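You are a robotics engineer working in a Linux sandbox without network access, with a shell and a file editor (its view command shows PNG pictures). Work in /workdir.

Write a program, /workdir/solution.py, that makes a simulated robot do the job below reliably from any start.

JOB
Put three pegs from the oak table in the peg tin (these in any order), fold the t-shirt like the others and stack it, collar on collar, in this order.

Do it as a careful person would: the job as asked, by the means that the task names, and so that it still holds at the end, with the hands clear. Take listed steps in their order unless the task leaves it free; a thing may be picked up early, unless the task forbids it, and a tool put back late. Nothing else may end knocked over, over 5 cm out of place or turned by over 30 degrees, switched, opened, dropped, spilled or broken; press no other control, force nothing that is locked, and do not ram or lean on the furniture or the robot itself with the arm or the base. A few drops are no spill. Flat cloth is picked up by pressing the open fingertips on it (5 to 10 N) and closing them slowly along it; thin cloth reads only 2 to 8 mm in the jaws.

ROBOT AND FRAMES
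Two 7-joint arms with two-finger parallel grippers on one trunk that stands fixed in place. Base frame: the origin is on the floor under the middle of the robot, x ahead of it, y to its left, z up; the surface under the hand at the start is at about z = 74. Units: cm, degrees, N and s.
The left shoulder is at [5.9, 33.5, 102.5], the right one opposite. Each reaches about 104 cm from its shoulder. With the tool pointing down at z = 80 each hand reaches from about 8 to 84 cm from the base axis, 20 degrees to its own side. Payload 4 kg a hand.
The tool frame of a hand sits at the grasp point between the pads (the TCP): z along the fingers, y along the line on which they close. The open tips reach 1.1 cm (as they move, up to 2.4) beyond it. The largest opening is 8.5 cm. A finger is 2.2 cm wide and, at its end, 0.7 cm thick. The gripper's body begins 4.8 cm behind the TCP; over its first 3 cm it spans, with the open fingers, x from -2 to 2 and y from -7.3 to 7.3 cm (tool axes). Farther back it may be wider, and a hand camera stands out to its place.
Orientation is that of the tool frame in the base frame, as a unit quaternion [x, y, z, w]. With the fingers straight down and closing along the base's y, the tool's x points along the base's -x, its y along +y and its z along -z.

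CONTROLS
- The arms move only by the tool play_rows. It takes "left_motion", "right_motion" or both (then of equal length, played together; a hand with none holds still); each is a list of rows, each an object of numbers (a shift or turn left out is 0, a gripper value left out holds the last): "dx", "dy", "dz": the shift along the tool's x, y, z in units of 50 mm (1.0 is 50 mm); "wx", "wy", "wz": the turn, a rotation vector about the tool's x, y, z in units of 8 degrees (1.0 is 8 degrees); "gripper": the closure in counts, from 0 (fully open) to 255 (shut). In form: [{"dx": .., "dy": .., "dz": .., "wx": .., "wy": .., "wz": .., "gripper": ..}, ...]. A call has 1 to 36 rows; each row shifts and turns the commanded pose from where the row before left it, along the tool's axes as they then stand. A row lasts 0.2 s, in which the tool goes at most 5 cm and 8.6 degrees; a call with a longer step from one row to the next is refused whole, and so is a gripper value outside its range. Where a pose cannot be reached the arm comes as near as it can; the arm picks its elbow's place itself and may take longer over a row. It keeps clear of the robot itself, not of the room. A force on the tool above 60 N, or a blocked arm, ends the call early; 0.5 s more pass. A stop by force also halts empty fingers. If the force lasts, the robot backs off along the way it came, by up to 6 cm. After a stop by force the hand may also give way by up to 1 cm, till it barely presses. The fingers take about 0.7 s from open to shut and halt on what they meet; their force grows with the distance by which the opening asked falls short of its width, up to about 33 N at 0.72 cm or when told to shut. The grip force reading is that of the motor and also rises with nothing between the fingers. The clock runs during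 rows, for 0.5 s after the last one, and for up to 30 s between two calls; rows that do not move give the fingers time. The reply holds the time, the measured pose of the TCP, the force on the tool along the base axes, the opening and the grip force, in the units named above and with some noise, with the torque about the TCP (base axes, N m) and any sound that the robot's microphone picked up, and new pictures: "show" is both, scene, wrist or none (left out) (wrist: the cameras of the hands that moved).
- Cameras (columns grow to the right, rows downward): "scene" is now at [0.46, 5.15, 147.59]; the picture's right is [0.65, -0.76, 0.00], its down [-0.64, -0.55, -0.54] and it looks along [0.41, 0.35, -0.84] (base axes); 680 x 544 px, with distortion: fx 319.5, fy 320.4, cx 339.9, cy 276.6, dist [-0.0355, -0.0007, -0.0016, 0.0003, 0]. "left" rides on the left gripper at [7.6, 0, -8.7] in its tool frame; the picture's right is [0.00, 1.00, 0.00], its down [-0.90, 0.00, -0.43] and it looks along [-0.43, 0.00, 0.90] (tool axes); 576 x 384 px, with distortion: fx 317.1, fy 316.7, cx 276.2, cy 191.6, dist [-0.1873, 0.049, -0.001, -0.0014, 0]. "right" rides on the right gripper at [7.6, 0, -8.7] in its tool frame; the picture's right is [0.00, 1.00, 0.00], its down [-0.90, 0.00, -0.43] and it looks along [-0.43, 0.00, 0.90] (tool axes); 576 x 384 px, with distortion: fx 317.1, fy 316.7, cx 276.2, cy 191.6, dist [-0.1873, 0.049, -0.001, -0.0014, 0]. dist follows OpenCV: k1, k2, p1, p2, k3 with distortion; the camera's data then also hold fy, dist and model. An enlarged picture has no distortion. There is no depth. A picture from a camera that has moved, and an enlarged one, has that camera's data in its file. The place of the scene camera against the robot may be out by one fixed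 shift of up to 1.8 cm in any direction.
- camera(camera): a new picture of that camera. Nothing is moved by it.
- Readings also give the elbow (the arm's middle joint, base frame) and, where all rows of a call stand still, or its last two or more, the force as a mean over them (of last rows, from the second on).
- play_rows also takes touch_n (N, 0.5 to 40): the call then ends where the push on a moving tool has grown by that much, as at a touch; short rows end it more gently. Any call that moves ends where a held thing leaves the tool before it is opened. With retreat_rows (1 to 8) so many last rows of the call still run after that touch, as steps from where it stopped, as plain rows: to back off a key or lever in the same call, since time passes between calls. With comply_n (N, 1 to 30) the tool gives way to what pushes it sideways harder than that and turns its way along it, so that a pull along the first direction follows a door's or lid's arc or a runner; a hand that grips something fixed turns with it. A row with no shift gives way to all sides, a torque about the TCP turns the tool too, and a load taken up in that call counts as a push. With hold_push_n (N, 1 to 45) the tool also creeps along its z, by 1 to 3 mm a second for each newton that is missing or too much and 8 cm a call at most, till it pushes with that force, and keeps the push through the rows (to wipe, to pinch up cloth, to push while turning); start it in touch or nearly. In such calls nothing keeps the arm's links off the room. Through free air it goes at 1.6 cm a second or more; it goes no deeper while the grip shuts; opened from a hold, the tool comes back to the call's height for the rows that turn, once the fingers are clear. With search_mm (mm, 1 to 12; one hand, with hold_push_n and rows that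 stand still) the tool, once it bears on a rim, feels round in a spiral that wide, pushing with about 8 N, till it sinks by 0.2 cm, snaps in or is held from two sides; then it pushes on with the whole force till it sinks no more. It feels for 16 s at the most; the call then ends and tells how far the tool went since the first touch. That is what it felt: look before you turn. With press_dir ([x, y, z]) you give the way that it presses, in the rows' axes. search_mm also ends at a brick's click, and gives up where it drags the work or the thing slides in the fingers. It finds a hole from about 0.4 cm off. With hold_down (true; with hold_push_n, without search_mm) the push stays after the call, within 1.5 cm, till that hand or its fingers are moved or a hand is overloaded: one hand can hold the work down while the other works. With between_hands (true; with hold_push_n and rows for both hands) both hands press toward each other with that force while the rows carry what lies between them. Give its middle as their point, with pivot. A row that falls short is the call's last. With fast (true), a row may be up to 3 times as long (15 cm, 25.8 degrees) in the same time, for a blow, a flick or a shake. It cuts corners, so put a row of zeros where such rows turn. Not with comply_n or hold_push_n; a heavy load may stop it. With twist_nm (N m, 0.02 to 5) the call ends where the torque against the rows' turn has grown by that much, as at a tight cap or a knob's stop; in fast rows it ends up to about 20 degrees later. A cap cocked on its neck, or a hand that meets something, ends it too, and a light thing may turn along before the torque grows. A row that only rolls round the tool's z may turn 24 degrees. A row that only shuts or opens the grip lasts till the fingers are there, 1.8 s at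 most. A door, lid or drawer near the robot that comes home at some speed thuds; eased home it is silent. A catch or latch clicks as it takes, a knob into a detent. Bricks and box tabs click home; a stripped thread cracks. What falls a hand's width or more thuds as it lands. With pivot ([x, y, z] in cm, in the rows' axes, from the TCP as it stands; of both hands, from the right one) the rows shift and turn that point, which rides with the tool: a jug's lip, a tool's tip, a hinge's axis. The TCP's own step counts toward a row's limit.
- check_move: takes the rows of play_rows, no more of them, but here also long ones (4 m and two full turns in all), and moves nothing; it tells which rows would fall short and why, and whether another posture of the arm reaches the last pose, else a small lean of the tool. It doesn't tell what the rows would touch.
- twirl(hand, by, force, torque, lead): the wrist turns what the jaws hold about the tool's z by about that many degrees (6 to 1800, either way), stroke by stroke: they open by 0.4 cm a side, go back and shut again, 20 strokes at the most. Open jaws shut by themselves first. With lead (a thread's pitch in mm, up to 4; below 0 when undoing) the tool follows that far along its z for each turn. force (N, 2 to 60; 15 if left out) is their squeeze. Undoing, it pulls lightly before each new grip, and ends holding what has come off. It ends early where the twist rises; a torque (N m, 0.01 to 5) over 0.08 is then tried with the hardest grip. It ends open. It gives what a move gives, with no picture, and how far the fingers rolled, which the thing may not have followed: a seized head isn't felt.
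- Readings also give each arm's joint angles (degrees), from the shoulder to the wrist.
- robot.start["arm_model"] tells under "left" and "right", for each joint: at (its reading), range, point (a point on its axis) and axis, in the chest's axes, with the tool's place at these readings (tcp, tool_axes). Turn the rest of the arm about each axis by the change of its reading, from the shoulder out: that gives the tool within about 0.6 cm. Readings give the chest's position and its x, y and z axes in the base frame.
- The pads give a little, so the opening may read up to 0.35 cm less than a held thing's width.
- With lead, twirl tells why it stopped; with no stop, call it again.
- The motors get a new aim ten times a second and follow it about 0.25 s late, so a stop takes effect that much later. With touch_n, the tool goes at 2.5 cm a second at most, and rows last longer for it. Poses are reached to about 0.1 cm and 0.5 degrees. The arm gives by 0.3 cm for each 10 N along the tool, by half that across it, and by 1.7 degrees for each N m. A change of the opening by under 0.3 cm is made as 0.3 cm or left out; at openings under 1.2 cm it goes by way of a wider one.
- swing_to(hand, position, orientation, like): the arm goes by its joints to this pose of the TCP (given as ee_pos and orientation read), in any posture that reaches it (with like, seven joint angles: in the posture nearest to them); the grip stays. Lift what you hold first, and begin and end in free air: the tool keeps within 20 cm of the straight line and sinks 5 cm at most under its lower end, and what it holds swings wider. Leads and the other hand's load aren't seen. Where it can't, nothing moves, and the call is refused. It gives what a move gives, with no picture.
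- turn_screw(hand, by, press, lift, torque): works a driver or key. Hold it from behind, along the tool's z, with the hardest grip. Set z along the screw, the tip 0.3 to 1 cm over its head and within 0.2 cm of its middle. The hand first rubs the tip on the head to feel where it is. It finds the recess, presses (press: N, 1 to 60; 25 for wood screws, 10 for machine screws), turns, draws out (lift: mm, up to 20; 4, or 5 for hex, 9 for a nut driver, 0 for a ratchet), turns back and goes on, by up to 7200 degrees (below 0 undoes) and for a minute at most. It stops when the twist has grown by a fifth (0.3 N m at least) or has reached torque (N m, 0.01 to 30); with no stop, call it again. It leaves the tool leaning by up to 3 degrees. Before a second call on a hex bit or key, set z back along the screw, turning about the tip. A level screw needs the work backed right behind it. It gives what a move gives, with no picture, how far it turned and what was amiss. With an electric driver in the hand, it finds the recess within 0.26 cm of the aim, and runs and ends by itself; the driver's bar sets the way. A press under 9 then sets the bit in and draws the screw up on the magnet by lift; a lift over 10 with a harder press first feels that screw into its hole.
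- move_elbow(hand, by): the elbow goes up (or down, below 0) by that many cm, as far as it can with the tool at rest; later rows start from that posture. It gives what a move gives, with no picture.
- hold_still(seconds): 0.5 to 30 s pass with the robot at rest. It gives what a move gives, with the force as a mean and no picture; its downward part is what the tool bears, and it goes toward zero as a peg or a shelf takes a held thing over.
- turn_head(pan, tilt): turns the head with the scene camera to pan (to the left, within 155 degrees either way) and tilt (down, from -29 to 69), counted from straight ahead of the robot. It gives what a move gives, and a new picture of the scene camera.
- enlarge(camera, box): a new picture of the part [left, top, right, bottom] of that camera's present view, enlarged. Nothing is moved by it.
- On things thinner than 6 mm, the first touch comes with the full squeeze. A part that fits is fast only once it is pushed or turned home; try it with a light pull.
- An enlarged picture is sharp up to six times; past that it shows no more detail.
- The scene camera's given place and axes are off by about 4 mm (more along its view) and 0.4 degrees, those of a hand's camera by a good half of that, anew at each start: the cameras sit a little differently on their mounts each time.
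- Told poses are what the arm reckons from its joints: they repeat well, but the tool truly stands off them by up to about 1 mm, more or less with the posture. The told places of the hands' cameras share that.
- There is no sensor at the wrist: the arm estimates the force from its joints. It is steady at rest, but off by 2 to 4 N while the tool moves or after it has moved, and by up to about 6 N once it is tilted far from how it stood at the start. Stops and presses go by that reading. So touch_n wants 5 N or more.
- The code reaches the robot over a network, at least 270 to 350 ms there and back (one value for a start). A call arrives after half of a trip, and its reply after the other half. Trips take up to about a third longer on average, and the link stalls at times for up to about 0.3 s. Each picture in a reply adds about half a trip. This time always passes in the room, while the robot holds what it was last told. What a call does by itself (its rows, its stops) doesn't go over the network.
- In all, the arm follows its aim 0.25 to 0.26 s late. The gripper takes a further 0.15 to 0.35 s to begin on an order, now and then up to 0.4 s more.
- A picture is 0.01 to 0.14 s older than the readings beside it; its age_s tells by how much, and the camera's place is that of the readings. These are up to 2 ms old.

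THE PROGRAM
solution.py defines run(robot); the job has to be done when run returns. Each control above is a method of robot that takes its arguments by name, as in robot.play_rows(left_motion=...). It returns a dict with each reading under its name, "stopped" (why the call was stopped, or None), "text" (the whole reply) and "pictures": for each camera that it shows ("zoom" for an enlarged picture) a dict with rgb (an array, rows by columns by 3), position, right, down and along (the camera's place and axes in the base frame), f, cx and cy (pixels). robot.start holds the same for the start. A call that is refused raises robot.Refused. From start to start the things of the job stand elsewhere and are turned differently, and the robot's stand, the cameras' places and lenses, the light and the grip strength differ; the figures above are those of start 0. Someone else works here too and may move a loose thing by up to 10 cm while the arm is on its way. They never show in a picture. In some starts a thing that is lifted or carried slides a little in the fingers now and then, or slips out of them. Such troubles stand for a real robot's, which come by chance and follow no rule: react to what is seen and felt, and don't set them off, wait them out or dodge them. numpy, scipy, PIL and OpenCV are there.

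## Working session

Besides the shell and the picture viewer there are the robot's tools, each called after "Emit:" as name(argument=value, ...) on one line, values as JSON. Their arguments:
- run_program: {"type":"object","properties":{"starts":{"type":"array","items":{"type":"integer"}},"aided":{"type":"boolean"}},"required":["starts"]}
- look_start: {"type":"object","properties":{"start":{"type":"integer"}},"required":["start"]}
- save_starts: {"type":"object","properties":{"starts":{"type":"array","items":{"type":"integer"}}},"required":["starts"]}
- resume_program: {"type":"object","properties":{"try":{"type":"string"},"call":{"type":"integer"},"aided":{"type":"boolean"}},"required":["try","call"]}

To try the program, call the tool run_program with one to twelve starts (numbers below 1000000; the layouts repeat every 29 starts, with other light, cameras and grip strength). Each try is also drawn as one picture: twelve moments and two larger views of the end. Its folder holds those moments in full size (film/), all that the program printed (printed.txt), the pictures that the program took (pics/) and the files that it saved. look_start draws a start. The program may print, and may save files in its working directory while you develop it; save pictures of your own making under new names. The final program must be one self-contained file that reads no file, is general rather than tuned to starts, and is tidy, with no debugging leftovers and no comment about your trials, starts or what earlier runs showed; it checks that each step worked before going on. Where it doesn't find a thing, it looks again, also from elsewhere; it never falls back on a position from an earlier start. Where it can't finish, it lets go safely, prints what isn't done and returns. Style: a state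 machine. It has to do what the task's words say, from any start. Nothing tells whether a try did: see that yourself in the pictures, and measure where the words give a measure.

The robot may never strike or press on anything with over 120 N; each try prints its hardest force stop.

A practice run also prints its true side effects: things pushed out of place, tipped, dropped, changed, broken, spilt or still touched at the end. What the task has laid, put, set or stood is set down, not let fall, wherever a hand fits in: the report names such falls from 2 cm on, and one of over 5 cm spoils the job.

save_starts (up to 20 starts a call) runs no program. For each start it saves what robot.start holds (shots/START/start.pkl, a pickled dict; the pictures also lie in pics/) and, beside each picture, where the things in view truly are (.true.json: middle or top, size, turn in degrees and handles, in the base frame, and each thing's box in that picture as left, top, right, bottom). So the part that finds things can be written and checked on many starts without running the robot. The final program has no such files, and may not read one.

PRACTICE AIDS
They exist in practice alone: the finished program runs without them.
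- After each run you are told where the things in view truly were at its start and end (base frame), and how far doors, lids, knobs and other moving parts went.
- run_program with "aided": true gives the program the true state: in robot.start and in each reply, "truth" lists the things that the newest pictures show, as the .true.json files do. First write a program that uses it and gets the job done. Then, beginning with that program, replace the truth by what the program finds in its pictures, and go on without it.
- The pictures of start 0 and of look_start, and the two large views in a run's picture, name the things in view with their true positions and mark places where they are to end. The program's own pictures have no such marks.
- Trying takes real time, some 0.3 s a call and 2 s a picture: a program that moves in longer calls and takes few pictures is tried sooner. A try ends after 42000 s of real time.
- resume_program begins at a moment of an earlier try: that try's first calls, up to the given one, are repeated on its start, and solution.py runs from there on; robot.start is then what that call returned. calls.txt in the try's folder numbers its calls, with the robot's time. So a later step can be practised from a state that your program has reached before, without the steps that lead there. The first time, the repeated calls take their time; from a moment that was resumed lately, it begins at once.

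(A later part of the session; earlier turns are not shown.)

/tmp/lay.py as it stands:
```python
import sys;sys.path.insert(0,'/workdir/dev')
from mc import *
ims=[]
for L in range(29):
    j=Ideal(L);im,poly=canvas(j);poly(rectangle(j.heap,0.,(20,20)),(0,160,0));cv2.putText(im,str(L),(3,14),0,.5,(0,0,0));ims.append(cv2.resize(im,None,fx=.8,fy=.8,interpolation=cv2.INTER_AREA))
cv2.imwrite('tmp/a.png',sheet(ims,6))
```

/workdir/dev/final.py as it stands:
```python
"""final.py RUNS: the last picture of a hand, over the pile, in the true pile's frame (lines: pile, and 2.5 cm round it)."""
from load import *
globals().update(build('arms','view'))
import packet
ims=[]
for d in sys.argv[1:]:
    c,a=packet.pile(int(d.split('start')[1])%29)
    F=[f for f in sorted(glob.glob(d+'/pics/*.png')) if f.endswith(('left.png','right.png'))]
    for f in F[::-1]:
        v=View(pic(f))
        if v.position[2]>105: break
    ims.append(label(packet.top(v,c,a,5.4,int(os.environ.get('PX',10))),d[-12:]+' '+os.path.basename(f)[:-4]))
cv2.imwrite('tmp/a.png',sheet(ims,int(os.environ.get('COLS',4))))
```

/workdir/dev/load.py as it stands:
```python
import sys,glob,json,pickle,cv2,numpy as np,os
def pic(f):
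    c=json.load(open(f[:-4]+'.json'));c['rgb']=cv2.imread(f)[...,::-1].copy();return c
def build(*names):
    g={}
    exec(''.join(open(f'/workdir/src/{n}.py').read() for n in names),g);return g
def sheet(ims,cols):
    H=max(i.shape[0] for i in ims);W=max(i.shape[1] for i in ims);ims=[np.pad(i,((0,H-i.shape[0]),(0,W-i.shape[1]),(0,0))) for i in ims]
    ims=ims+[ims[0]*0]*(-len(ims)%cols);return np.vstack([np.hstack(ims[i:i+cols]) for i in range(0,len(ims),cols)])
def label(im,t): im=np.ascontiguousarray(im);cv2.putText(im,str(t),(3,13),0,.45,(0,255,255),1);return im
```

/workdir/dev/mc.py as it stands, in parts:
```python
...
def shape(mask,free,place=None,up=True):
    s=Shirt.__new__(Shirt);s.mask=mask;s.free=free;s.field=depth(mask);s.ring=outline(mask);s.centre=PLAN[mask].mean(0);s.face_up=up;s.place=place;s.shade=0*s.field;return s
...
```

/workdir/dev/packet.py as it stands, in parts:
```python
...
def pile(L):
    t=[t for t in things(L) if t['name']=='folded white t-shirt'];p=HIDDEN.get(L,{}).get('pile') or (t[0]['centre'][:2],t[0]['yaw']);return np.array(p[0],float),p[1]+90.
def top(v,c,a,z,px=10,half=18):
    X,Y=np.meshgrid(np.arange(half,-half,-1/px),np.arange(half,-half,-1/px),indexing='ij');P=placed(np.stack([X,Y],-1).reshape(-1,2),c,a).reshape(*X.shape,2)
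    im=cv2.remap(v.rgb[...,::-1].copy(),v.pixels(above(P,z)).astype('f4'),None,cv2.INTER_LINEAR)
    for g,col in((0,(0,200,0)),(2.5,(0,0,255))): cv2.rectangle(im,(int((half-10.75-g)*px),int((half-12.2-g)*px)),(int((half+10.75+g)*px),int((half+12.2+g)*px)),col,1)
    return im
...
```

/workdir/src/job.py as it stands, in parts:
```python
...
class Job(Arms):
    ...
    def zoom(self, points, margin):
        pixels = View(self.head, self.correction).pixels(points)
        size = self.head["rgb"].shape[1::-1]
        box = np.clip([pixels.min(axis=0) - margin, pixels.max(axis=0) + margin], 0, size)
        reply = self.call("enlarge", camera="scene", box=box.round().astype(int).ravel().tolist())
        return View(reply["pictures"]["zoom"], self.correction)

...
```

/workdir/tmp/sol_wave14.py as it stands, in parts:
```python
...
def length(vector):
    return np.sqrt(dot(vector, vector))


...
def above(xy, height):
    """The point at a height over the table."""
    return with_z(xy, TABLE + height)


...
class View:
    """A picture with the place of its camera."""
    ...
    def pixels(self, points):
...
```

Emit:
run_program(starts=[382,411,395,379,399,378,387,377,383,392,400,405])

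```text
start 382: the program ran to its end; ended at 399 s after 140 calls; force stops 0; side effects: none; picture: runs/031_start382/film.png
truly, at the start (base frame, cm): peg middle [66.6, 24.8, 74.8], turned 165.0 degrees; dolly tin top [35.5, 0.9, 74.4], turned -88.0 degrees; peg middle [38.9, 33.3, 74.8], turned 112.0 degrees; peg middle [29.4, 48.8, 74.8], turned -95.0 degrees; white t-shirt middle [50.5, 38.8, 77.3], its own corners (two of the hem, then the upper outer ends) [[47.5, 39.7, 77.3], [50.2, 35.4, 74.1], [53.0, 44.8, 74.1], [55.0, 27.5, 74.1]], the middle of its top edge [55.6, 36.7, 74.1], 18% lying open; peg tin middle [35.5, 0.9, 76.2], turned -88.0 degrees; folded white t-shirt middle [66.1, 1.9, 77.1], turned -109.0 degrees
truly, at the end (base frame, cm): peg middle [37.8, 1.3, 75.2], turned 95.0 degrees; dolly tin top [35.1, 1.0, 74.4], turned -87.0 degrees; peg middle [32.2, 1.4, 75.2], turned 90.0 degrees; peg middle [35.0, 1.1, 75.2], turned 93.0 degrees; white t-shirt middle [65.3, 2.1, 79.4], its own corners (two of the hem, then the upper outer ends) [[78.1, 2.1, 79.1], [74.3, -10.8, 78.9], [70.6, 2.8, 79.0], [68.2, 0.4, 79.6]], the middle of its top edge [75.9, -2.2, 78.9], 27% lying open

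start 411: the program ran to its end; ended at 359 s after 130 calls; force stops 0; side effects: none; picture: runs/031_start411/film.png
truly, at the start (base frame, cm): peg middle [66.6, 24.8, 74.8], turned 165.0 degrees; dolly tin top [35.5, 0.9, 74.4], turned -88.0 degrees; peg middle [38.9, 33.3, 74.8], turned 112.0 degrees; peg middle [29.4, 48.8, 74.8], turned -95.0 degrees; white t-shirt middle [50.5, 38.8, 77.3], its own corners (two of the hem, then the upper outer ends) [[47.5, 39.7, 77.3], [50.2, 35.4, 74.1], [53.0, 44.8, 74.1], [55.0, 27.5, 74.1]], the middle of its top edge [55.6, 36.7, 74.1], 18% lying open; peg tin middle [35.5, 0.9, 76.2], turned -88.0 degrees; folded white t-shirt middle [66.1, 1.9, 77.1], turned -109.0 degrees; folded white t-shirt middle [67.1, 2.0, 75.0], turned -112.0 degrees
truly, at the end (base frame, cm): peg middle [38.4, 1.1, 75.2], turned 94.0 degrees; dolly tin top [35.5, 1.0, 74.4], turned -87.0 degrees; peg middle [32.8, 1.4, 75.2], turned 89.0 degrees; peg middle [35.6, 1.0, 75.2], turned 92.0 degrees; white t-shirt middle [65.4, 1.9, 79.3], its own corners (two of the hem, then the upper outer ends) [[77.0, 0.9, 79.2], [74.4, -8.8, 78.9], [71.3, 3.5, 79.5], [69.9, 0.2, 78.6]], the middle of its top edge [77.1, -1.4, 79.0], 27% lying open

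start 395: the program ran to its end; ended at 409 s after 141 calls; force stops 0; side effects: none; picture: runs/031_start395/film.png
truly, at the start (base frame, cm): peg middle [75.1, 17.8, 74.8], turned 36.0 degrees; dolly tin top [74.8, 41.7, 74.4], turned 57.0 degrees; peg middle [86.8, -8.1, 74.8], turned -170.0 degrees; peg middle [55.6, -21.2, 74.8], turned -130.0 degrees; white t-shirt middle [64.3, -6.8, 77.3], its own corners (two of the hem, then the upper outer ends) [[67.2, -8.0, 77.3], [65.0, -3.4, 74.1], [61.1, -12.4, 74.1], [61.2, 5.0, 74.1]], the middle of its top edge [59.4, -4.1, 74.1], 18% lying open; folded white t-shirt middle [47.7, 35.6, 77.1], turned 115.0 degrees; folded white t-shirt middle [47.0, 34.7, 75.0], turned 112.0 degrees; peg tin middle [74.8, 41.7, 76.2], turned 57.0 degrees
truly, at the end (base frame, cm): peg middle [77.5, 39.9, 75.2], turned -118.0 degrees; dolly tin top [74.9, 41.6, 74.4], turned 57.0 degrees; peg middle [73.1, 43.3, 75.2], turned 53.0 degrees; peg middle [75.0, 41.6, 75.2], turned 59.0 degrees; white t-shirt middle [48.8, 36.2, 79.5], its own corners (two of the hem, then the upper outer ends) [[40.8, 24.5, 79.5], [34.3, 33.7, 79.4], [46.6, 34.9, 79.6], [43.3, 38.3, 79.1]], the middle of its top edge [38.8, 31.5, 79.9], 27% lying open

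start 379: the program ran to its end; ended at 1288 s after 445 calls; force stops 0; side effects: none; picture: runs/031_start379/film.png
truly, at the start (base frame, cm): peg middle [31.4, -27.2, 74.8], turned 61.0 degrees; dolly tin top [38.4, -56.4, 74.4], turned 85.0 degrees; peg middle [38.7, 6.3, 74.8], turned -65.0 degrees; peg middle [52.1, -31.5, 74.8], turned -160.0 degrees; white t-shirt middle [56.5, -12.3, 77.3], its own corners (two of the hem, then the upper outer ends) [[53.8, -10.7, 77.3], [55.4, -15.6, 74.1], [60.4, -7.1, 74.1], [58.2, -24.4, 74.1]], the middle of its top edge [61.0, -15.5, 74.1], 18% lying open; peg tin middle [38.4, -56.4, 76.2], turned 85.0 degrees; folded white t-shirt middle [60.8, -52.9, 77.1], turned -78.0 degrees; folded white t-shirt middle [61.9, -51.6, 75.0], turned -80.0 degrees
truly, at the end (base frame, cm): peg middle [41.4, -56.1, 75.2], turned 89.0 degrees; dolly tin top [38.4, -56.3, 74.4], turned 85.0 degrees; peg middle [35.8, -55.6, 75.2], turned 82.0 degrees; peg middle [38.6, -56.7, 75.2], turned -95.0 degrees; white t-shirt middle [60.1, -53.9, 79.6], its own corners (two of the hem, then the upper outer ends) [[71.7, -47.7, 79.4], [72.5, -55.2, 79.3], [64.4, -51.4, 80.6], [64.8, -52.1, 80.1]], the middle of its top edge [71.6, -53.3, 80.0], 26% lying open; peg tin middle [38.4, -56.3, 76.2], turned 85.0 degrees
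The shirt stands out past the pile by 1.8 cm.
fold_second_side: the first side fold is not straight, or the rest is not flat
fold_second_side: the first side fold is not straight, or the rest is not flat
fold_second_side: the first side fold is not straight, or the rest is not flat
fold_second_side: the first side fold is not straight, or the rest is not flat

start 399: the program ran to its end; ended at 485 s after 178 calls; force stops 0; side effects: none; picture: runs/031_start399/film.png
truly, at the start (base frame, cm): peg middle [74.2, 40.0, 74.8], turned 150.0 degrees; dolly tin top [49.7, 0.3, 74.4], turned 14.0 degrees; peg middle [42.6, 17.0, 74.8], turned -120.0 degrees; peg middle [73.9, 0.4, 74.8], turned 34.0 degrees; white t-shirt middle [65.1, 23.2, 77.3], its own corners (two of the hem, then the upper outer ends) [[62.0, 22.8, 77.3], [66.2, 19.9, 74.1], [65.0, 29.7, 74.1], [73.8, 14.7, 74.1]], the middle of its top edge [70.6, 23.4, 74.1], 18% lying open; peg tin middle [49.7, 0.3, 76.2], turned 14.0 degrees; folded white t-shirt middle [63.8, -27.1, 77.1], turned -93.0 degrees; folded white t-shirt middle [64.7, -27.1, 75.0], turned -96.0 degrees
truly, at the end (base frame, cm): peg middle [49.5, -2.8, 75.2], turned -171.0 degrees; dolly tin top [49.6, 0.2, 74.4], turned 11.0 degrees; peg middle [48.5, 2.8, 75.2], turned -166.0 degrees; peg middle [50.8, 0.4, 75.2], turned 12.0 degrees; white t-shirt middle [63.5, -27.1, 79.4], its own corners (two of the hem, then the upper outer ends) [[75.7, -24.3, 79.1], [74.4, -36.5, 79.0], [67.5, -28.4, 78.7], [68.7, -30.3, 78.9]], the middle of its top edge [75.1, -27.9, 78.9], 28% lying open
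move_peg: stopped in row 7 (left hand): the held thing left the tool; the commanded pose is now the measured one

start 378: the program ran to its end; ended at 716 s after 249 calls; force stops 0; side effects: none; picture: runs/031_start378/film.png
truly, at the start (base frame, cm): peg middle [41.2, 20.7, 74.8], turned 158.0 degrees; dolly tin top [40.9, -53.2, 74.4], turned 109.0 degrees; peg middle [36.6, -6.3, 74.8], turned 41.0 degrees; peg middle [77.8, -23.9, 74.8], turned 144.0 degrees; white t-shirt middle [60.1, -0.7, 77.3], its own corners (two of the hem, then the upper outer ends) [[57.3, 0.7, 77.3], [59.2, -4.0, 74.1], [63.6, 4.8, 74.1], [62.5, -12.6, 74.1]], the middle of its top edge [64.8, -3.6, 74.1], 18% lying open; peg tin middle [40.9, -53.2, 76.2], turned 109.0 degrees; folded white t-shirt middle [64.4, -52.7, 77.1], turned -87.0 degrees; folded white t-shirt middle [65.4, -52.0, 75.0], turned -89.0 degrees
truly, at the end (base frame, cm): peg middle [44.4, -52.3, 75.2], turned -74.0 degrees; dolly tin top [41.3, -53.1, 74.4], turned 109.0 degrees; peg middle [39.1, -54.6, 75.2], turned -67.0 degrees; peg middle [41.4, -52.3, 75.2], turned 109.0 degrees; white t-shirt middle [63.8, -53.4, 79.8], its own corners (two of the hem, then the upper outer ends) [[76.4, -48.0, 78.6], [72.8, -56.5, 79.9], [67.9, -53.3, 79.3], [69.6, -54.7, 80.2]], the middle of its top edge [74.9, -53.3, 78.9], 26% lying open; peg tin middle [41.3, -53.1, 76.2], turned 109.0 degrees
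The shirt stands out past the pile by 1.9 cm.

start 387: the program ran to its end; ended at 444 s after 158 calls; force stops 0; side effects: none; picture: runs/031_start387/film.png
truly, at the start (base frame, cm): peg middle [65.7, 50.7, 74.8], turned -165.0 degrees; dolly tin top [50.7, -14.8, 74.4], turned -85.0 degrees; peg middle [67.7, 15.5, 74.8], turned -2.0 degrees; peg middle [45.3, 19.6, 74.8], turned 55.0 degrees; white t-shirt middle [60.5, 28.8, 77.3], its own corners (two of the hem, then the upper outer ends) [[57.5, 29.7, 77.3], [60.2, 25.4, 74.1], [63.0, 34.8, 74.1], [65.0, 17.5, 74.1]], the middle of its top edge [65.6, 26.7, 74.1], 18% lying open; peg tin middle [50.7, -14.8, 76.2], turned -85.0 degrees
truly, at the end (base frame, cm): peg middle [53.3, -14.4, 75.2], turned 95.0 degrees; dolly tin top [50.5, -14.8, 74.4], turned -84.0 degrees; peg middle [47.7, -15.6, 75.2], turned -83.0 degrees; peg middle [50.4, -14.5, 75.2], turned 96.0 degrees; white t-shirt middle [74.7, -15.9, 79.4], its own corners (two of the hem, then the upper outer ends) [[83.9, -8.9, 79.1], [88.4, -17.5, 79.6], [78.5, -13.8, 79.4], [79.8, -16.2, 79.1]], the middle of its top edge [85.7, -12.1, 78.9], 27% lying open

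start 377: the program ran to its end; ended at 406 s after 143 calls; force stops 0; side effects: none; picture: runs/031_start377/film.png
truly, at the start (base frame, cm): peg middle [63.9, 52.8, 74.8], turned -8.0 degrees; dolly tin top [30.6, 2.0, 74.4], turned -85.0 degrees; peg middle [39.4, 29.0, 74.8], turned 79.0 degrees; peg middle [30.6, 27.2, 74.8], turned 119.0 degrees; white t-shirt middle [50.5, 38.8, 77.3], its own corners (two of the hem, then the upper outer ends) [[47.5, 39.7, 77.3], [50.2, 35.4, 74.1], [53.0, 44.8, 74.1], [55.0, 27.5, 74.1]], the middle of its top edge [55.6, 36.7, 74.1], 18% lying open; peg tin middle [30.6, 2.0, 76.2], turned -85.0 degrees; folded white t-shirt middle [53.3, 4.1, 77.1], turned -91.0 degrees; folded white t-shirt middle [54.2, 4.3, 75.0], turned -94.0 degrees
truly, at the end (base frame, cm): peg middle [32.2, 2.1, 75.2], turned -86.0 degrees; dolly tin top [30.2, 2.0, 74.4], turned -85.0 degrees; peg middle [28.0, 1.6, 75.2], turned 94.0 degrees; peg middle [30.1, 1.6, 75.2], turned -85.0 degrees; white t-shirt middle [52.9, 4.5, 79.5], its own corners (two of the hem, then the upper outer ends) [[65.3, 10.4, 78.9], [64.3, 2.0, 79.7], [58.5, 6.1, 78.7], [55.8, 1.1, 79.9]], the middle of its top edge [64.3, 4.4, 79.0], 26% lying open

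start 383: the program ran to its end; ended at 475 s after 170 calls; force stops 0; side effects: none; picture: runs/031_start383/film.png
truly, at the start (base frame, cm): peg middle [67.9, 11.5, 74.8], turned 82.0 degrees; dolly tin top [40.1, 14.0, 74.4], turned 94.0 degrees; peg middle [51.2, 44.5, 74.8], turned 175.0 degrees; peg middle [79.2, 25.7, 74.8], turned -20.0 degrees; white t-shirt middle [60.5, 28.8, 77.3], its own corners (two of the hem, then the upper outer ends) [[57.5, 29.8, 77.3], [60.1, 25.4, 74.1], [63.0, 34.9, 74.1], [65.0, 17.5, 74.1]], the middle of its top edge [65.6, 26.7, 74.1], 18% lying open; peg tin middle [40.1, 14.0, 76.2], turned 94.0 degrees; folded white t-shirt middle [61.3, -13.2, 77.1], turned -61.0 degrees; folded white t-shirt middle [61.9, -12.4, 75.0], turned -64.0 degrees
truly, at the end (base frame, cm): peg middle [42.6, 13.3, 75.2], turned -85.0 degrees; dolly tin top [40.1, 13.8, 74.4], turned 94.0 degrees; peg middle [37.7, 13.8, 75.2], turned -85.0 degrees; peg middle [40.1, 13.9, 75.2], turned 95.0 degrees; white t-shirt middle [59.9, -13.5, 79.7], its own corners (two of the hem, then the upper outer ends) [[67.0, -6.0, 79.1], [72.7, -9.8, 78.5], [63.1, -14.3, 81.5], [62.7, -11.4, 79.1]], the middle of its top edge [69.7, -7.3, 79.7], 25% lying open

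start 392: the program ran to its end; ended at 407 s after 144 calls; force stops 0; side effects: none; picture: runs/031_start392/film.png
truly, at the start (base frame, cm): peg middle [46.3, 33.5, 74.8], turned -13.0 degrees; dolly tin top [41.3, -19.3, 74.4], turned -101.0 degrees; peg middle [41.2, -43.4, 74.8], turned -176.0 degrees; peg middle [38.7, 14.1, 74.8], turned 24.0 degrees; white t-shirt middle [61.7, 11.2, 77.3], its own corners (two of the hem, then the upper outer ends) [[59.1, 13.1, 77.3], [60.3, 8.1, 74.1], [66.0, 16.1, 74.1], [62.3, -0.9, 74.1]], the middle of its top edge [65.9, 7.6, 74.1], 18% lying open; peg tin middle [41.3, -19.3, 76.2], turned -101.0 degrees; folded white t-shirt middle [67.5, -18.4, 77.1], turned -100.0 degrees; folded white t-shirt middle [68.4, -18.8, 75.0], turned -102.0 degrees
truly, at the end (base frame, cm): peg middle [43.6, -19.8, 75.2], turned 81.0 degrees; dolly tin top [41.4, -19.4, 74.4], turned -100.0 degrees; peg middle [39.5, -20.3, 75.2], turned -99.0 degrees; peg middle [41.2, -20.4, 75.2], turned -100.0 degrees; white t-shirt middle [66.5, -18.4, 79.4], its own corners (two of the hem, then the upper outer ends) [[78.0, -17.0, 79.0], [77.1, -23.4, 79.4], [72.2, -16.5, 79.9], [71.5, -20.4, 78.7]], the middle of its top edge [78.3, -21.4, 79.0], 28% lying open

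start 400: the program ran to its end; ended at 993 s after 346 calls; force stops 0; side effects: none; picture: runs/031_start400/film.png
truly, at the start (base frame, cm): peg middle [63.9, 59.3, 74.8], turned -116.0 degrees; dolly tin top [55.9, 16.2, 74.4], turned 101.0 degrees; peg middle [75.0, 11.8, 74.8], turned -28.0 degrees; peg middle [46.9, 35.3, 74.8], turned -153.0 degrees; white t-shirt middle [66.0, 36.3, 77.3], its own corners (two of the hem, then the upper outer ends) [[63.3, 37.9, 77.3], [64.9, 33.0, 74.1], [69.9, 41.5, 74.1], [67.7, 24.2, 74.1]], the middle of its top edge [70.5, 33.1, 74.1], 19% lying open
truly, at the end (base frame, cm): peg middle [59.9, 16.2, 75.2], turned -72.0 degrees; dolly tin top [56.1, 16.5, 74.4], turned 105.0 degrees; peg middle [53.7, 16.6, 75.2], turned 107.0 degrees; peg middle [55.9, 18.7, 75.2], turned 113.0 degrees; white t-shirt middle [72.1, -12.0, 79.5], its own corners (two of the hem, then the upper outer ends) [[84.4, -5.1, 79.0], [85.3, -15.0, 79.3], [76.9, -14.6, 78.9], [75.0, -11.1, 78.7]], the middle of its top edge [83.1, -10.1, 79.7], 27% lying open
The shirt stands out past the pile by 2.3 cm.
fold_second_side: the first side fold is not straight, or the rest is not flat
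fold_second_side: the first side fold is not straight, or the rest is not flat

start 405: the program ran to its end; ended at 403 s after 144 calls; force stops 0; side effects: none; picture: runs/031_start405/film.png
truly, at the start (base frame, cm): peg middle [72.7, 10.3, 74.8], turned 172.0 degrees; dolly tin top [46.4, -16.5, 74.4], turned -88.0 degrees; peg middle [43.1, 12.8, 74.8], turned 144.0 degrees; peg middle [41.1, 39.4, 74.8], turned 142.0 degrees; white t-shirt middle [61.0, 26.9, 77.3], its own corners (two of the hem, then the upper outer ends) [[58.5, 28.9, 77.3], [59.5, 23.8, 74.1], [65.5, 31.7, 74.1], [61.3, 14.8, 74.1]], the middle of its top edge [65.1, 23.2, 74.1], 18% lying open; peg tin middle [46.4, -16.5, 76.2], turned -88.0 degrees; folded white t-shirt middle [67.0, -19.1, 77.1], turned -81.0 degrees
truly, at the end (base frame, cm): peg middle [48.8, -15.5, 75.2], turned 93.0 degrees; dolly tin top [46.5, -16.4, 74.4], turned -87.0 degrees; peg middle [44.5, -16.1, 75.2], turned 91.0 degrees; peg middle [46.4, -16.2, 75.2], turned 93.0 degrees; white t-shirt middle [66.9, -19.5, 79.3], its own corners (two of the hem, then the upper outer ends) [[78.0, -13.9, 79.4], [78.4, -22.5, 79.1], [73.1, -17.9, 79.5], [72.0, -22.0, 79.5]], the middle of its top edge [78.7, -16.4, 79.7], 28% lying open
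```

```bash
cd /workdir && cmp solution.py tmp/sol_wave14.py && export OMP_NUM_THREADS=1 OPENBLAS_NUM_THREADS=1 && PX=10 python3 dev/final2.py runs/031_* && cp tmp/a.png tmp/w14.png && python3 dev/final.py runs/031_* && cp tmp/a.png tmp/w14_true.png
```

```text
031_start377 pile fit - reference [ 0.1 -0.3] -4 | past collar/left 0.6 0.2 fold/right 0.1 -0.4 | size diff [ 0.8 -0.2]
031_start378 pile fit - reference [ 0.4 -0.2] 0 | past collar/left 0.9 -0.2 fold/right -0.3 0.7 | size diff [0.6 0.6]
031_start379 pile fit - reference [-0.1 -0. ] -1 | past collar/left 0.0 -0.4 fold/right 0.4 1.8 | size diff [0.4 1.4]
031_start382 pile fit - reference [-0.4 -0. ] 0 | past collar/left 0.1 0.6 fold/right 0.2 0.2 | size diff [0.4 0.8]
031_start383 pile fit - reference [-0.1 -0.3] -1 | past collar/left -0.1 0.2 fold/right -0.0 -0.4 | size diff [-0.1 -0.2]
031_start387 pile fit - reference [ 1.8 -1.6] 23 | past collar/left 0.7 0.5 fold/right -0.4 1.1 | size diff [0.3 1.6]
031_start392 pile fit - reference [-0.3 -0.2] 0 | past collar/left 0.8 0.8 fold/right 0.4 0.4 | size diff [1.2 1.2]
031_start395 pile fit - reference [-0.1  0.1] 0 | past collar/left 0.7 0.8 fold/right 1.2 -0.3 | size diff [1.9 0.5]
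031_start399 pile fit - reference [-0.1 -0.1] -2 | past collar/left 0.4 1.1 fold/right -0.3 0.9 | size diff [0.2 2. ]
031_start400 pile fit - reference [1.1 0.7] 8 | past collar/left 0.4 0.6 fold/right 0.3 0.3 | size diff [0.7 0.9]
031_start405 pile fit - reference [ 0.2 -0.2] 0 | past collar/left 1.2 0.6 fold/right -0.1 0.6 | size diff [1.1 1.2]
031_start411 pile fit - reference [-0.2 -0.2] 0 | past collar/left 0.3 0.4 fold/right 0.4 0.4 | size diff [0.6 0.9]
```

View /workdir/tmp/w14.png

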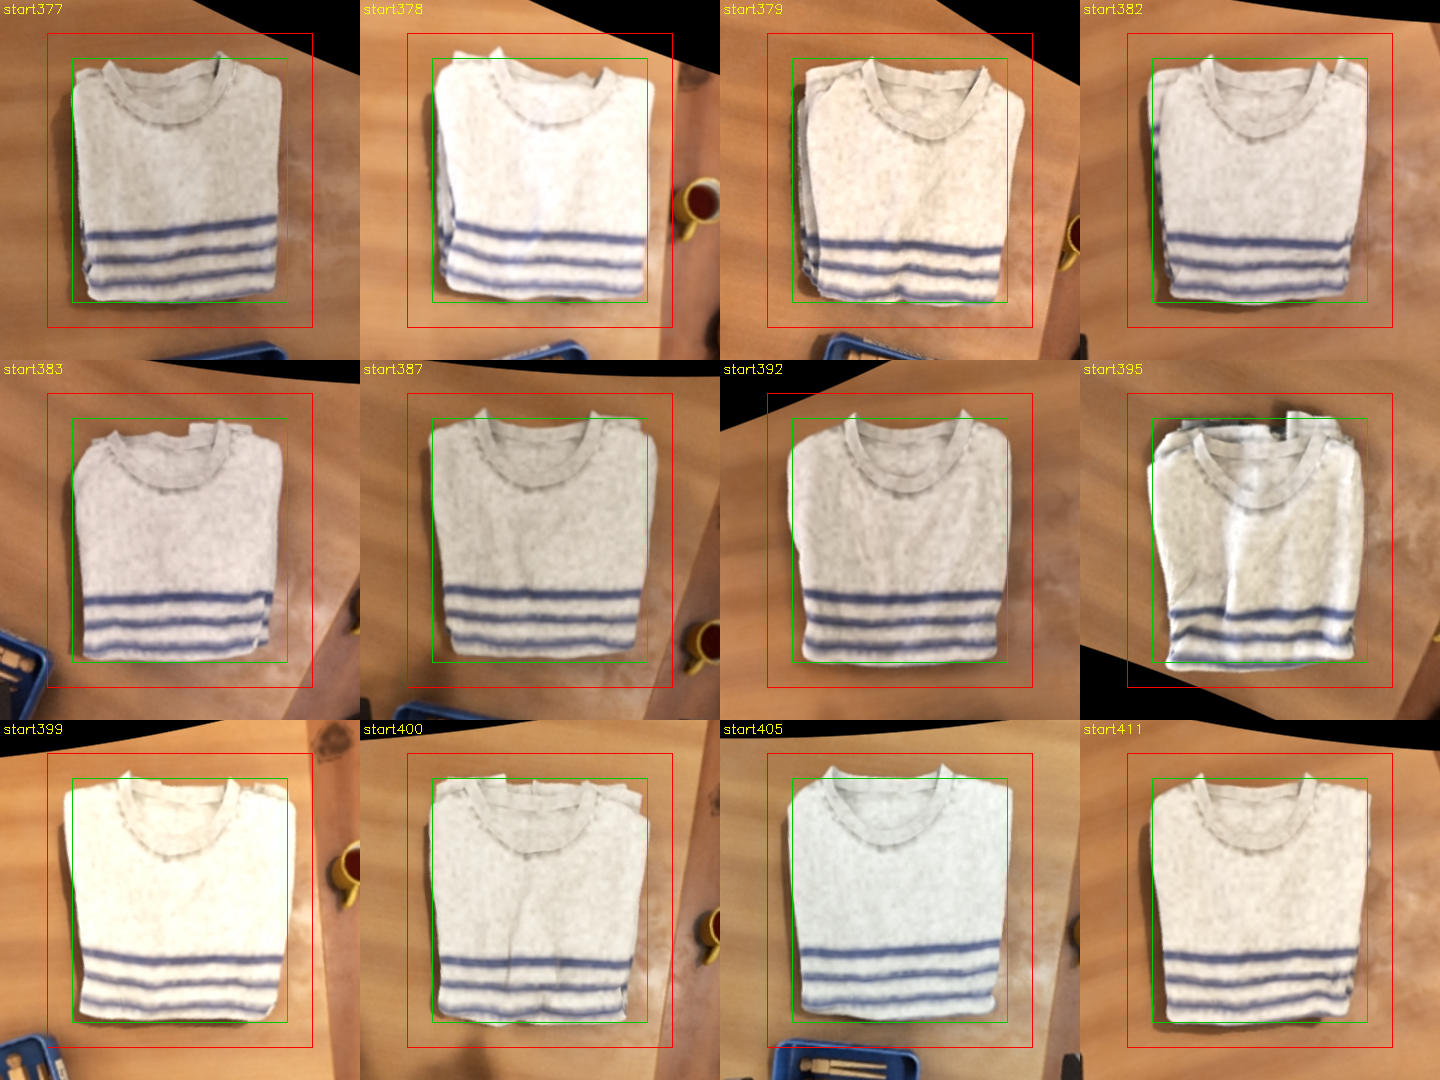

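View /workdir/tmp/w14_true.png

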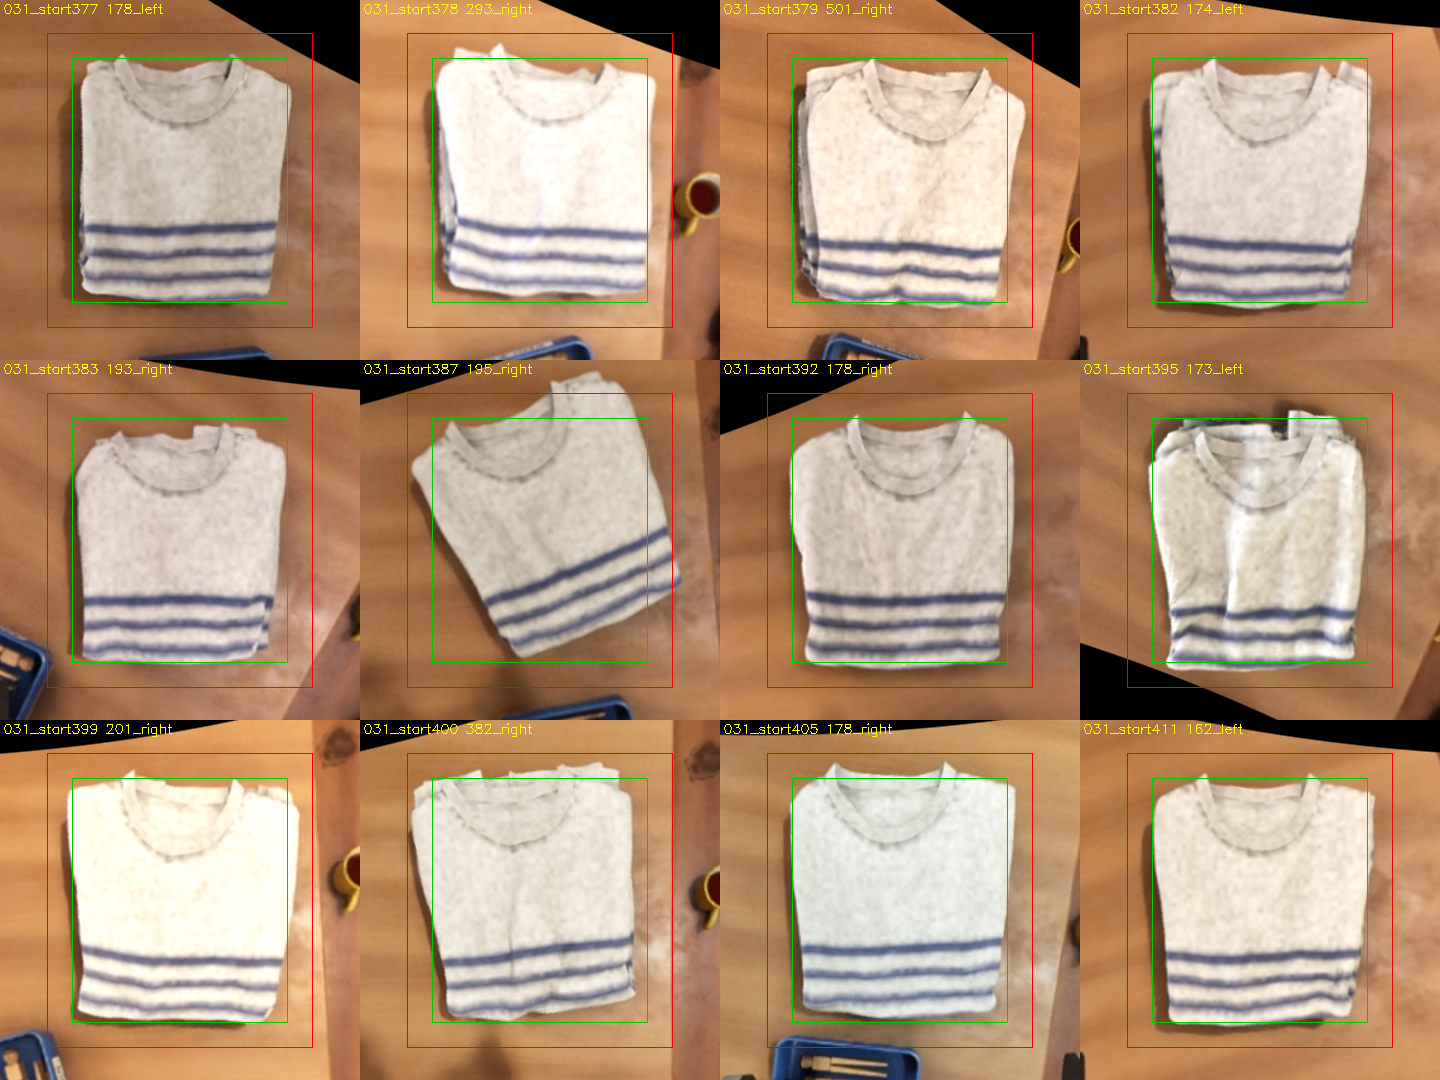

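```bash
cd /workdir && cmp solution.py tmp/sol_wave14.py && wc solution.py && ls runs | tail -15 && cat dev/final2.py
```

```text
 1800 11230 93097 solution.py
030_start358
030_start366
030_start370
031_start377
031_start378
031_start379
031_start382
031_start383
031_start387
031_start392
031_start395
031_start399
031_start400
031_start405
031_start411
"""final2.py RUNS: the pile before, and the finished packet, from the hand's camera in the frame of the pile as it stood."""
from load import *
globals().update(build('arms','view','scene'))
import packet
ims=[];PX=int(os.environ.get('PX',9))
for d in sys.argv[1:]:
    c,a=packet.pile(int(d.split('start')[1])%29)
    V=[View(pic(f)) for f in sorted(glob.glob(d+'/pics/*.png')) if f.endswith(('left.png','right.png')) and not os.path.basename(f).startswith('000')]
    V=[v for v in V if v.position[2]>114 and length(v.position[:2]-c)<18]
    for v in V: v.rgb[205:,:]=v.rgb[205:,:]*1
    def scene(v):
        w=View(dict(rgb=v.rgb.copy(),position=v.position,right=v.axes[0],down=v.axes[1],along=v.axes[2],f=v.focal[0],fy=v.focal[1],cx=v.centre[0],cy=v.centre[1],dist=v.lens));w.rgb[240:]=0;return Scene(w,c)
    before=V[-2];s=scene(before)
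    P=next(filter(None,(s.pile_below(Place(c,a+t)) for t in (0,15,-15))),None)
    if P is None: print(d,'no pile fit');P=Place(c,a)
    o=scene(V[-1]).overhangs(P)
    print(d[5:],'pile fit - reference',(P.centre-c).round(1),round(P.angle-a),'| past collar/left %.1f %.1f fold/right %.1f %.1f'%tuple(o.ravel()),'| size diff',o.sum(0).round(1))
    ims.append(label(packet.top(V[-1],*P,5.4,PX),d[-8:]))
cv2.imwrite('tmp/a.png',sheet(ims,int(os.environ.get('COLS',4))))
```

```bash
cd /workdir && ls runs/031_start400 runs/031_start387 && cat dev/packet.py | head -60 && for r in 387 400 395; do echo == $r; cat runs/031_start$r/printed.txt | head -40; done
```

```text
runs/031_start387:
calls.txt
film
film.png
pics
printed.txt
solution.py

runs/031_start400:
calls.txt
film
film.png
pics
printed.txt
solution.py
"""packet.py RUNS: the finished packet from above in the true pile's frame (lines: pile, and 2.5 cm round it)."""
from load import *
import re
globals().update(build('arms','view'))
from lay import things
from fake import HIDDEN
def pile(L):
    t=[t for t in things(L) if t['name']=='folded white t-shirt'];p=HIDDEN.get(L,{}).get('pile') or (t[0]['centre'][:2],t[0]['yaw']);return np.array(p[0],float),p[1]+90.
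def top(v,c,a,z,px=10,half=18):
    X,Y=np.meshgrid(np.arange(half,-half,-1/px),np.arange(half,-half,-1/px),indexing='ij');P=placed(np.stack([X,Y],-1).reshape(-1,2),c,a).reshape(*X.shape,2)
    im=cv2.remap(v.rgb[...,::-1].copy(),v.pixels(above(P,z)).astype('f4'),None,cv2.INTER_LINEAR)
    for g,col in((0,(0,200,0)),(2.5,(0,0,255))): cv2.rectangle(im,(int((half-10.75-g)*px),int((half-12.2-g)*px)),(int((half+10.75+g)*px),int((half+12.2+g)*px)),col,1)
    return im
if __name__=='__main__':
    ims=[]
    for d in sys.argv[1:]:
        c,a=pile(int(d.split('start')[1])%29);F=sorted(glob.glob(d+'/st*.pkl'));S=[pickle.load(open(f,'rb')) for f in F[-4:]]
        s=pickle.load(open(F[4],'rb'));cor=S[-1]['job']['correction'];ims.append(label(top(View(list(s['pictures'].values())[0],cor),c,a,3.9),'before'))
        for s in (S[0],S[2],S[3]):
            k,p=list(s['pictures'].items())[0];ims.append(label(top(View(p,cor if k in('zoom','scene') else 0.),c,a,5.6),d[-11:]+k))
    cv2.imwrite('tmp/a.png',sheet(ims,4))
== 387
== 400
The shirt stands out past the pile by 2.3 cm.
fold_second_side: the first side fold is not straight, or the rest is not flat
fold_second_side: the first side fold is not straight, or the rest is not flat
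== 395
```

```bash
cd /workdir && cat dev/load.py && cat dev/zooms.py && ls runs/031_start400/pics | tr '\n' ' '
```

```text
import sys,glob,json,pickle,cv2,numpy as np,os
def pic(f):
    c=json.load(open(f[:-4]+'.json'));c['rgb']=cv2.imread(f)[...,::-1].copy();return c
def build(*names):
    g={}
    exec(''.join(open(f'/workdir/src/{n}.py').read() for n in names),g);return g
def sheet(ims,cols):
    H=max(i.shape[0] for i in ims);W=max(i.shape[1] for i in ims);ims=[np.pad(i,((0,H-i.shape[0]),(0,W-i.shape[1]),(0,0))) for i in ims]
    ims=ims+[ims[0]*0]*(-len(ims)%cols);return np.vstack([np.hstack(ims[i:i+cols]) for i in range(0,len(ims),cols)])
def label(im,t): im=np.ascontiguousarray(im);cv2.putText(im,str(t),(3,13),0,.45,(0,255,255),1);return im
"""zooms.py RUN [first last]: the head's enlarged pictures of a run, in order."""
from load import *
d=sys.argv[1];a,b=(int(x) for x in sys.argv[2:4]) if len(sys.argv)>2 else (0,9999)
W=int(os.environ.get('W',480))
ims=[]
for f in sorted(glob.glob(d+'/pics/*'+os.environ.get('K','zoom')+'.png')):
    if a<=int(os.path.basename(f)[:3])<=b:
        im=cv2.imread(f);ims.append(label(cv2.resize(im,(W,int(W*im.shape[0]/im.shape[1])),interpolation=cv2.INTER_AREA),os.path.basename(f)))
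cv2.imwrite('tmp/a.png',sheet(ims,int(os.environ.get('COLS',4))))
000_left.json 000_left.png 000_right.json 000_right.png 000_scene.json 000_scene.png 005_scene.json 005_scene.png 006_scene.json 006_scene.png 007_zoom.json 007_zoom.png 010_zoom.json 010_zoom.png 011_zoom.json 011_zoom.png 015_zoom.json 015_zoom.png 018_left.json 018_left.png 025_left.json 025_left.png 034_zoom.json 034_zoom.png 037_left.json 037_left.png 044_left.json 044_left.png 053_zoom.json 053_zoom.png 056_left.json 056_left.png 063_left.json 063_left.png 073_zoom.json 073_zoom.png 074_zoom.json 074_zoom.png 076_left.json 076_left.png 080_zoom.json 080_zoom.png 084_left.json 084_left.png 096_zoom.json 096_zoom.png 097_zoom.json 097_zoom.png 110_zoom.json 110_zoom.png 123_zoom.json 123_zoom.png 140_zoom.json 140_zoom.png 153_zoom.json 153_zoom.png 166_zoom.json 166_zoom.png 178_zoom.json 178_zoom.png 180_right.json 180_right.png 194_right.json 194_right.png 205_zoom.json 205_zoom.png 217_zoom.json 217_zoom.png 231_zoom.json 231_zoom.png 244_zoom.json 244_zoom.png 258_zoom.json 258_zoom.png 272_zoom.json 272_zoom.png 273_zoom.json 273_zoom.png 287_zoom.json 287_zoom.png 288_zoom.json 288_zoom.png 303_zoom.json 303_zoom.png 316_zoom.json 316_zoom.png 328_zoom.json 328_zoom.png 341_zoom.json 341_zoom.png 355_zoom.json 355_zoom.png 366_zoom.json 366_zoom.png 368_right.json 368_right.png 382_right.json 382_right.png 386_zoom.json 386_zoom.png 389_left.json 389_left.png 399_zoom.json 399_zoom.png 
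```

```bash
cd /workdir && cat > tmp/pilehist.py <<'EOF'
import sys;sys.path.insert(0,'dev')
from load import *
globals().update(build('arms','view','scene'))
import packet
ims=[]
for d,names in (('runs/031_start400',['007_zoom','074_zoom','178_zoom','180_right','194_right','205_zoom','366_zoom','368_right','382_right','386_zoom']),('runs/031_start387',None)):
    c,a=packet.pile(int(d.split('start')[1])%29)
    if names is None:
        F=sorted(os.path.basename(f)[:-4] for f in glob.glob(d+'/pics/*.png'));Z=[f for f in F if 'zoom' in f];R=[f for f in F if 'right' in f]
        names=[Z[0],Z[7],R[-2],R[-1],Z[-1]]
    for n in names:
        v=View(pic(f'{d}/pics/{n}.png'))
        ims.append(label(packet.top(v,c,a,4.2,8),d[-3:]+' '+n))
cv2.imwrite('tmp/a.png',sheet(ims,5))
EOF
python3 tmp/pilehist.py
```

```text
(no output)
```

View /workdir/tmp/a.png

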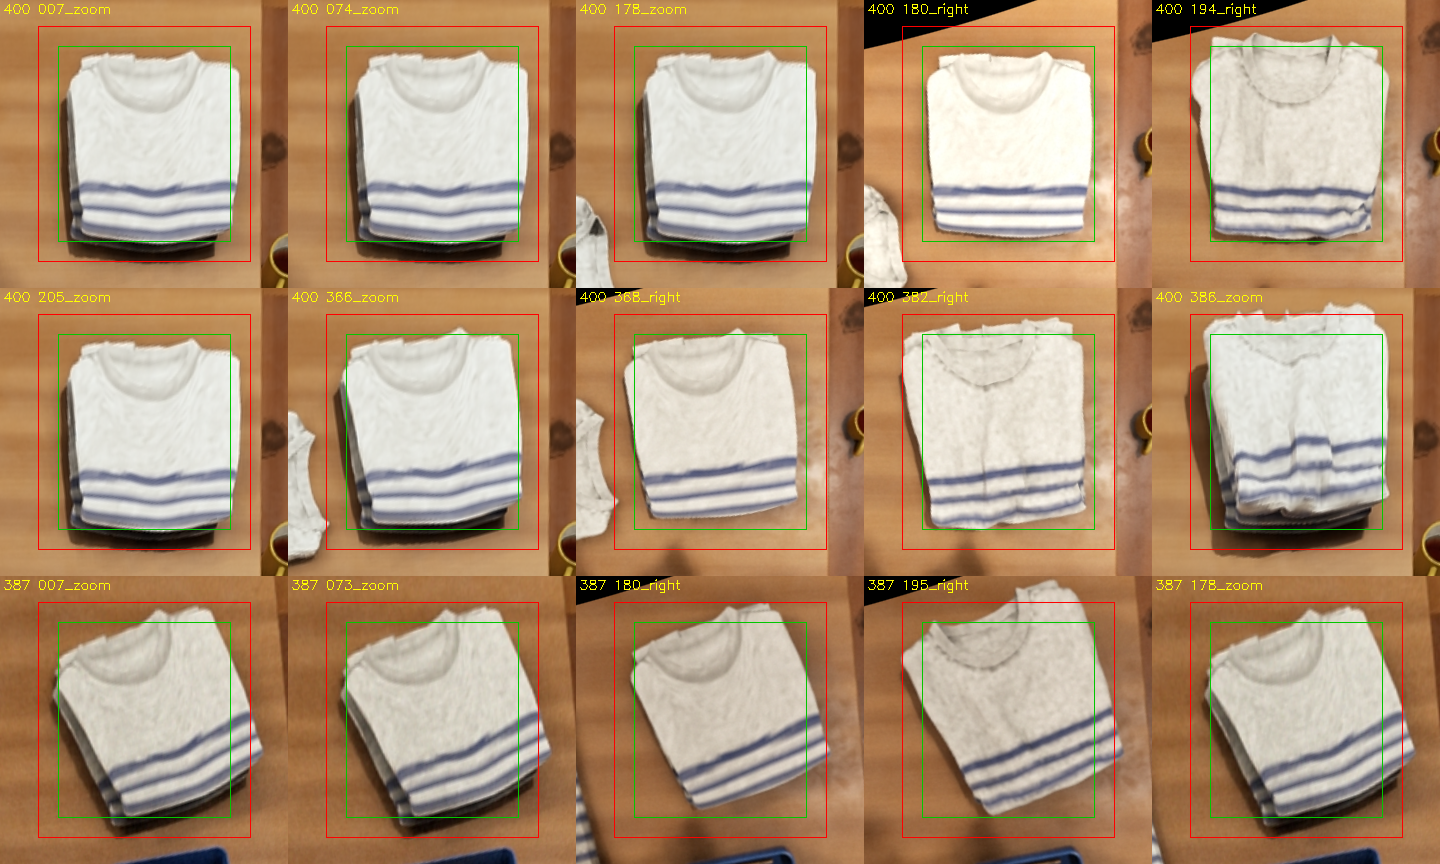

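```bash
cd /workdir && cat > tmp/endhead.py <<'EOF'
import sys;sys.path.insert(0,'dev')
from load import *
globals().update(build('arms','view','scene'))
import packet
ims=[]
for d in sys.argv[1:]:
    c,a=packet.pile(int(d.split('start')[1])%29)
    F=sorted(glob.glob(d+'/pics/*.png'));last=max(int(os.path.basename(f)[:3]) for f in F if f.endswith(('left.png','right.png')) and length(View(pic(f)).position[:2]-c)<18 and View(pic(f)).position[2]>114)
    Z=[f for f in F if f.endswith('zoom.png') and int(os.path.basename(f)[:3])>last]
    f=Z[0];v=View(pic(f))
    P=np.array([[c[0]+x,c[1]+y] for x in(-15,15) for y in(-15,15)]);px=np.vstack([v.pixels(above(P,z)) for z in (0,8)]);lo=np.maximum(px.min(0),0).astype(int);hi=px.max(0).astype(int)
    im=cv2.imread(f)[lo[1]:hi[1],lo[0]:hi[0]];s=480/max(im.shape[:2]);ims.append(label(cv2.resize(im,None,fx=s,fy=s,interpolation=cv2.INTER_CUBIC),d[-8:]+' '+os.path.basename(f)))
cv2.imwrite('tmp/b.png',sheet(ims,4))
EOF
python3 tmp/endhead.py runs/031_start{382,411,395,379,399,378,387,377,383,392,400,405}
cat > tmp/pilehist2.py <<'EOF'
import sys;sys.path.insert(0,'dev')
from load import *
globals().update(build('arms','view','scene'))
import packet
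ims=[];d='runs/031_start400';c,a=packet.pile(400%29)
for f in sorted(glob.glob(d+'/pics/*zoom.png')):
    if 200<=int(os.path.basename(f)[:3])<=366: ims.append(label(packet.top(View(pic(f)),c,a,4.2,4,40),os.path.basename(f)))
cv2.imwrite('tmp/a.png',sheet(ims,5))
EOF
python3 tmp/pilehist2.py
```

```text
Traceback (most recent call last):
  File "/workdir/tmp/endhead.py", line 10, in <module>
    f=Z[0];v=View(pic(f))
      ~^^^
IndexError: list index out of range
```

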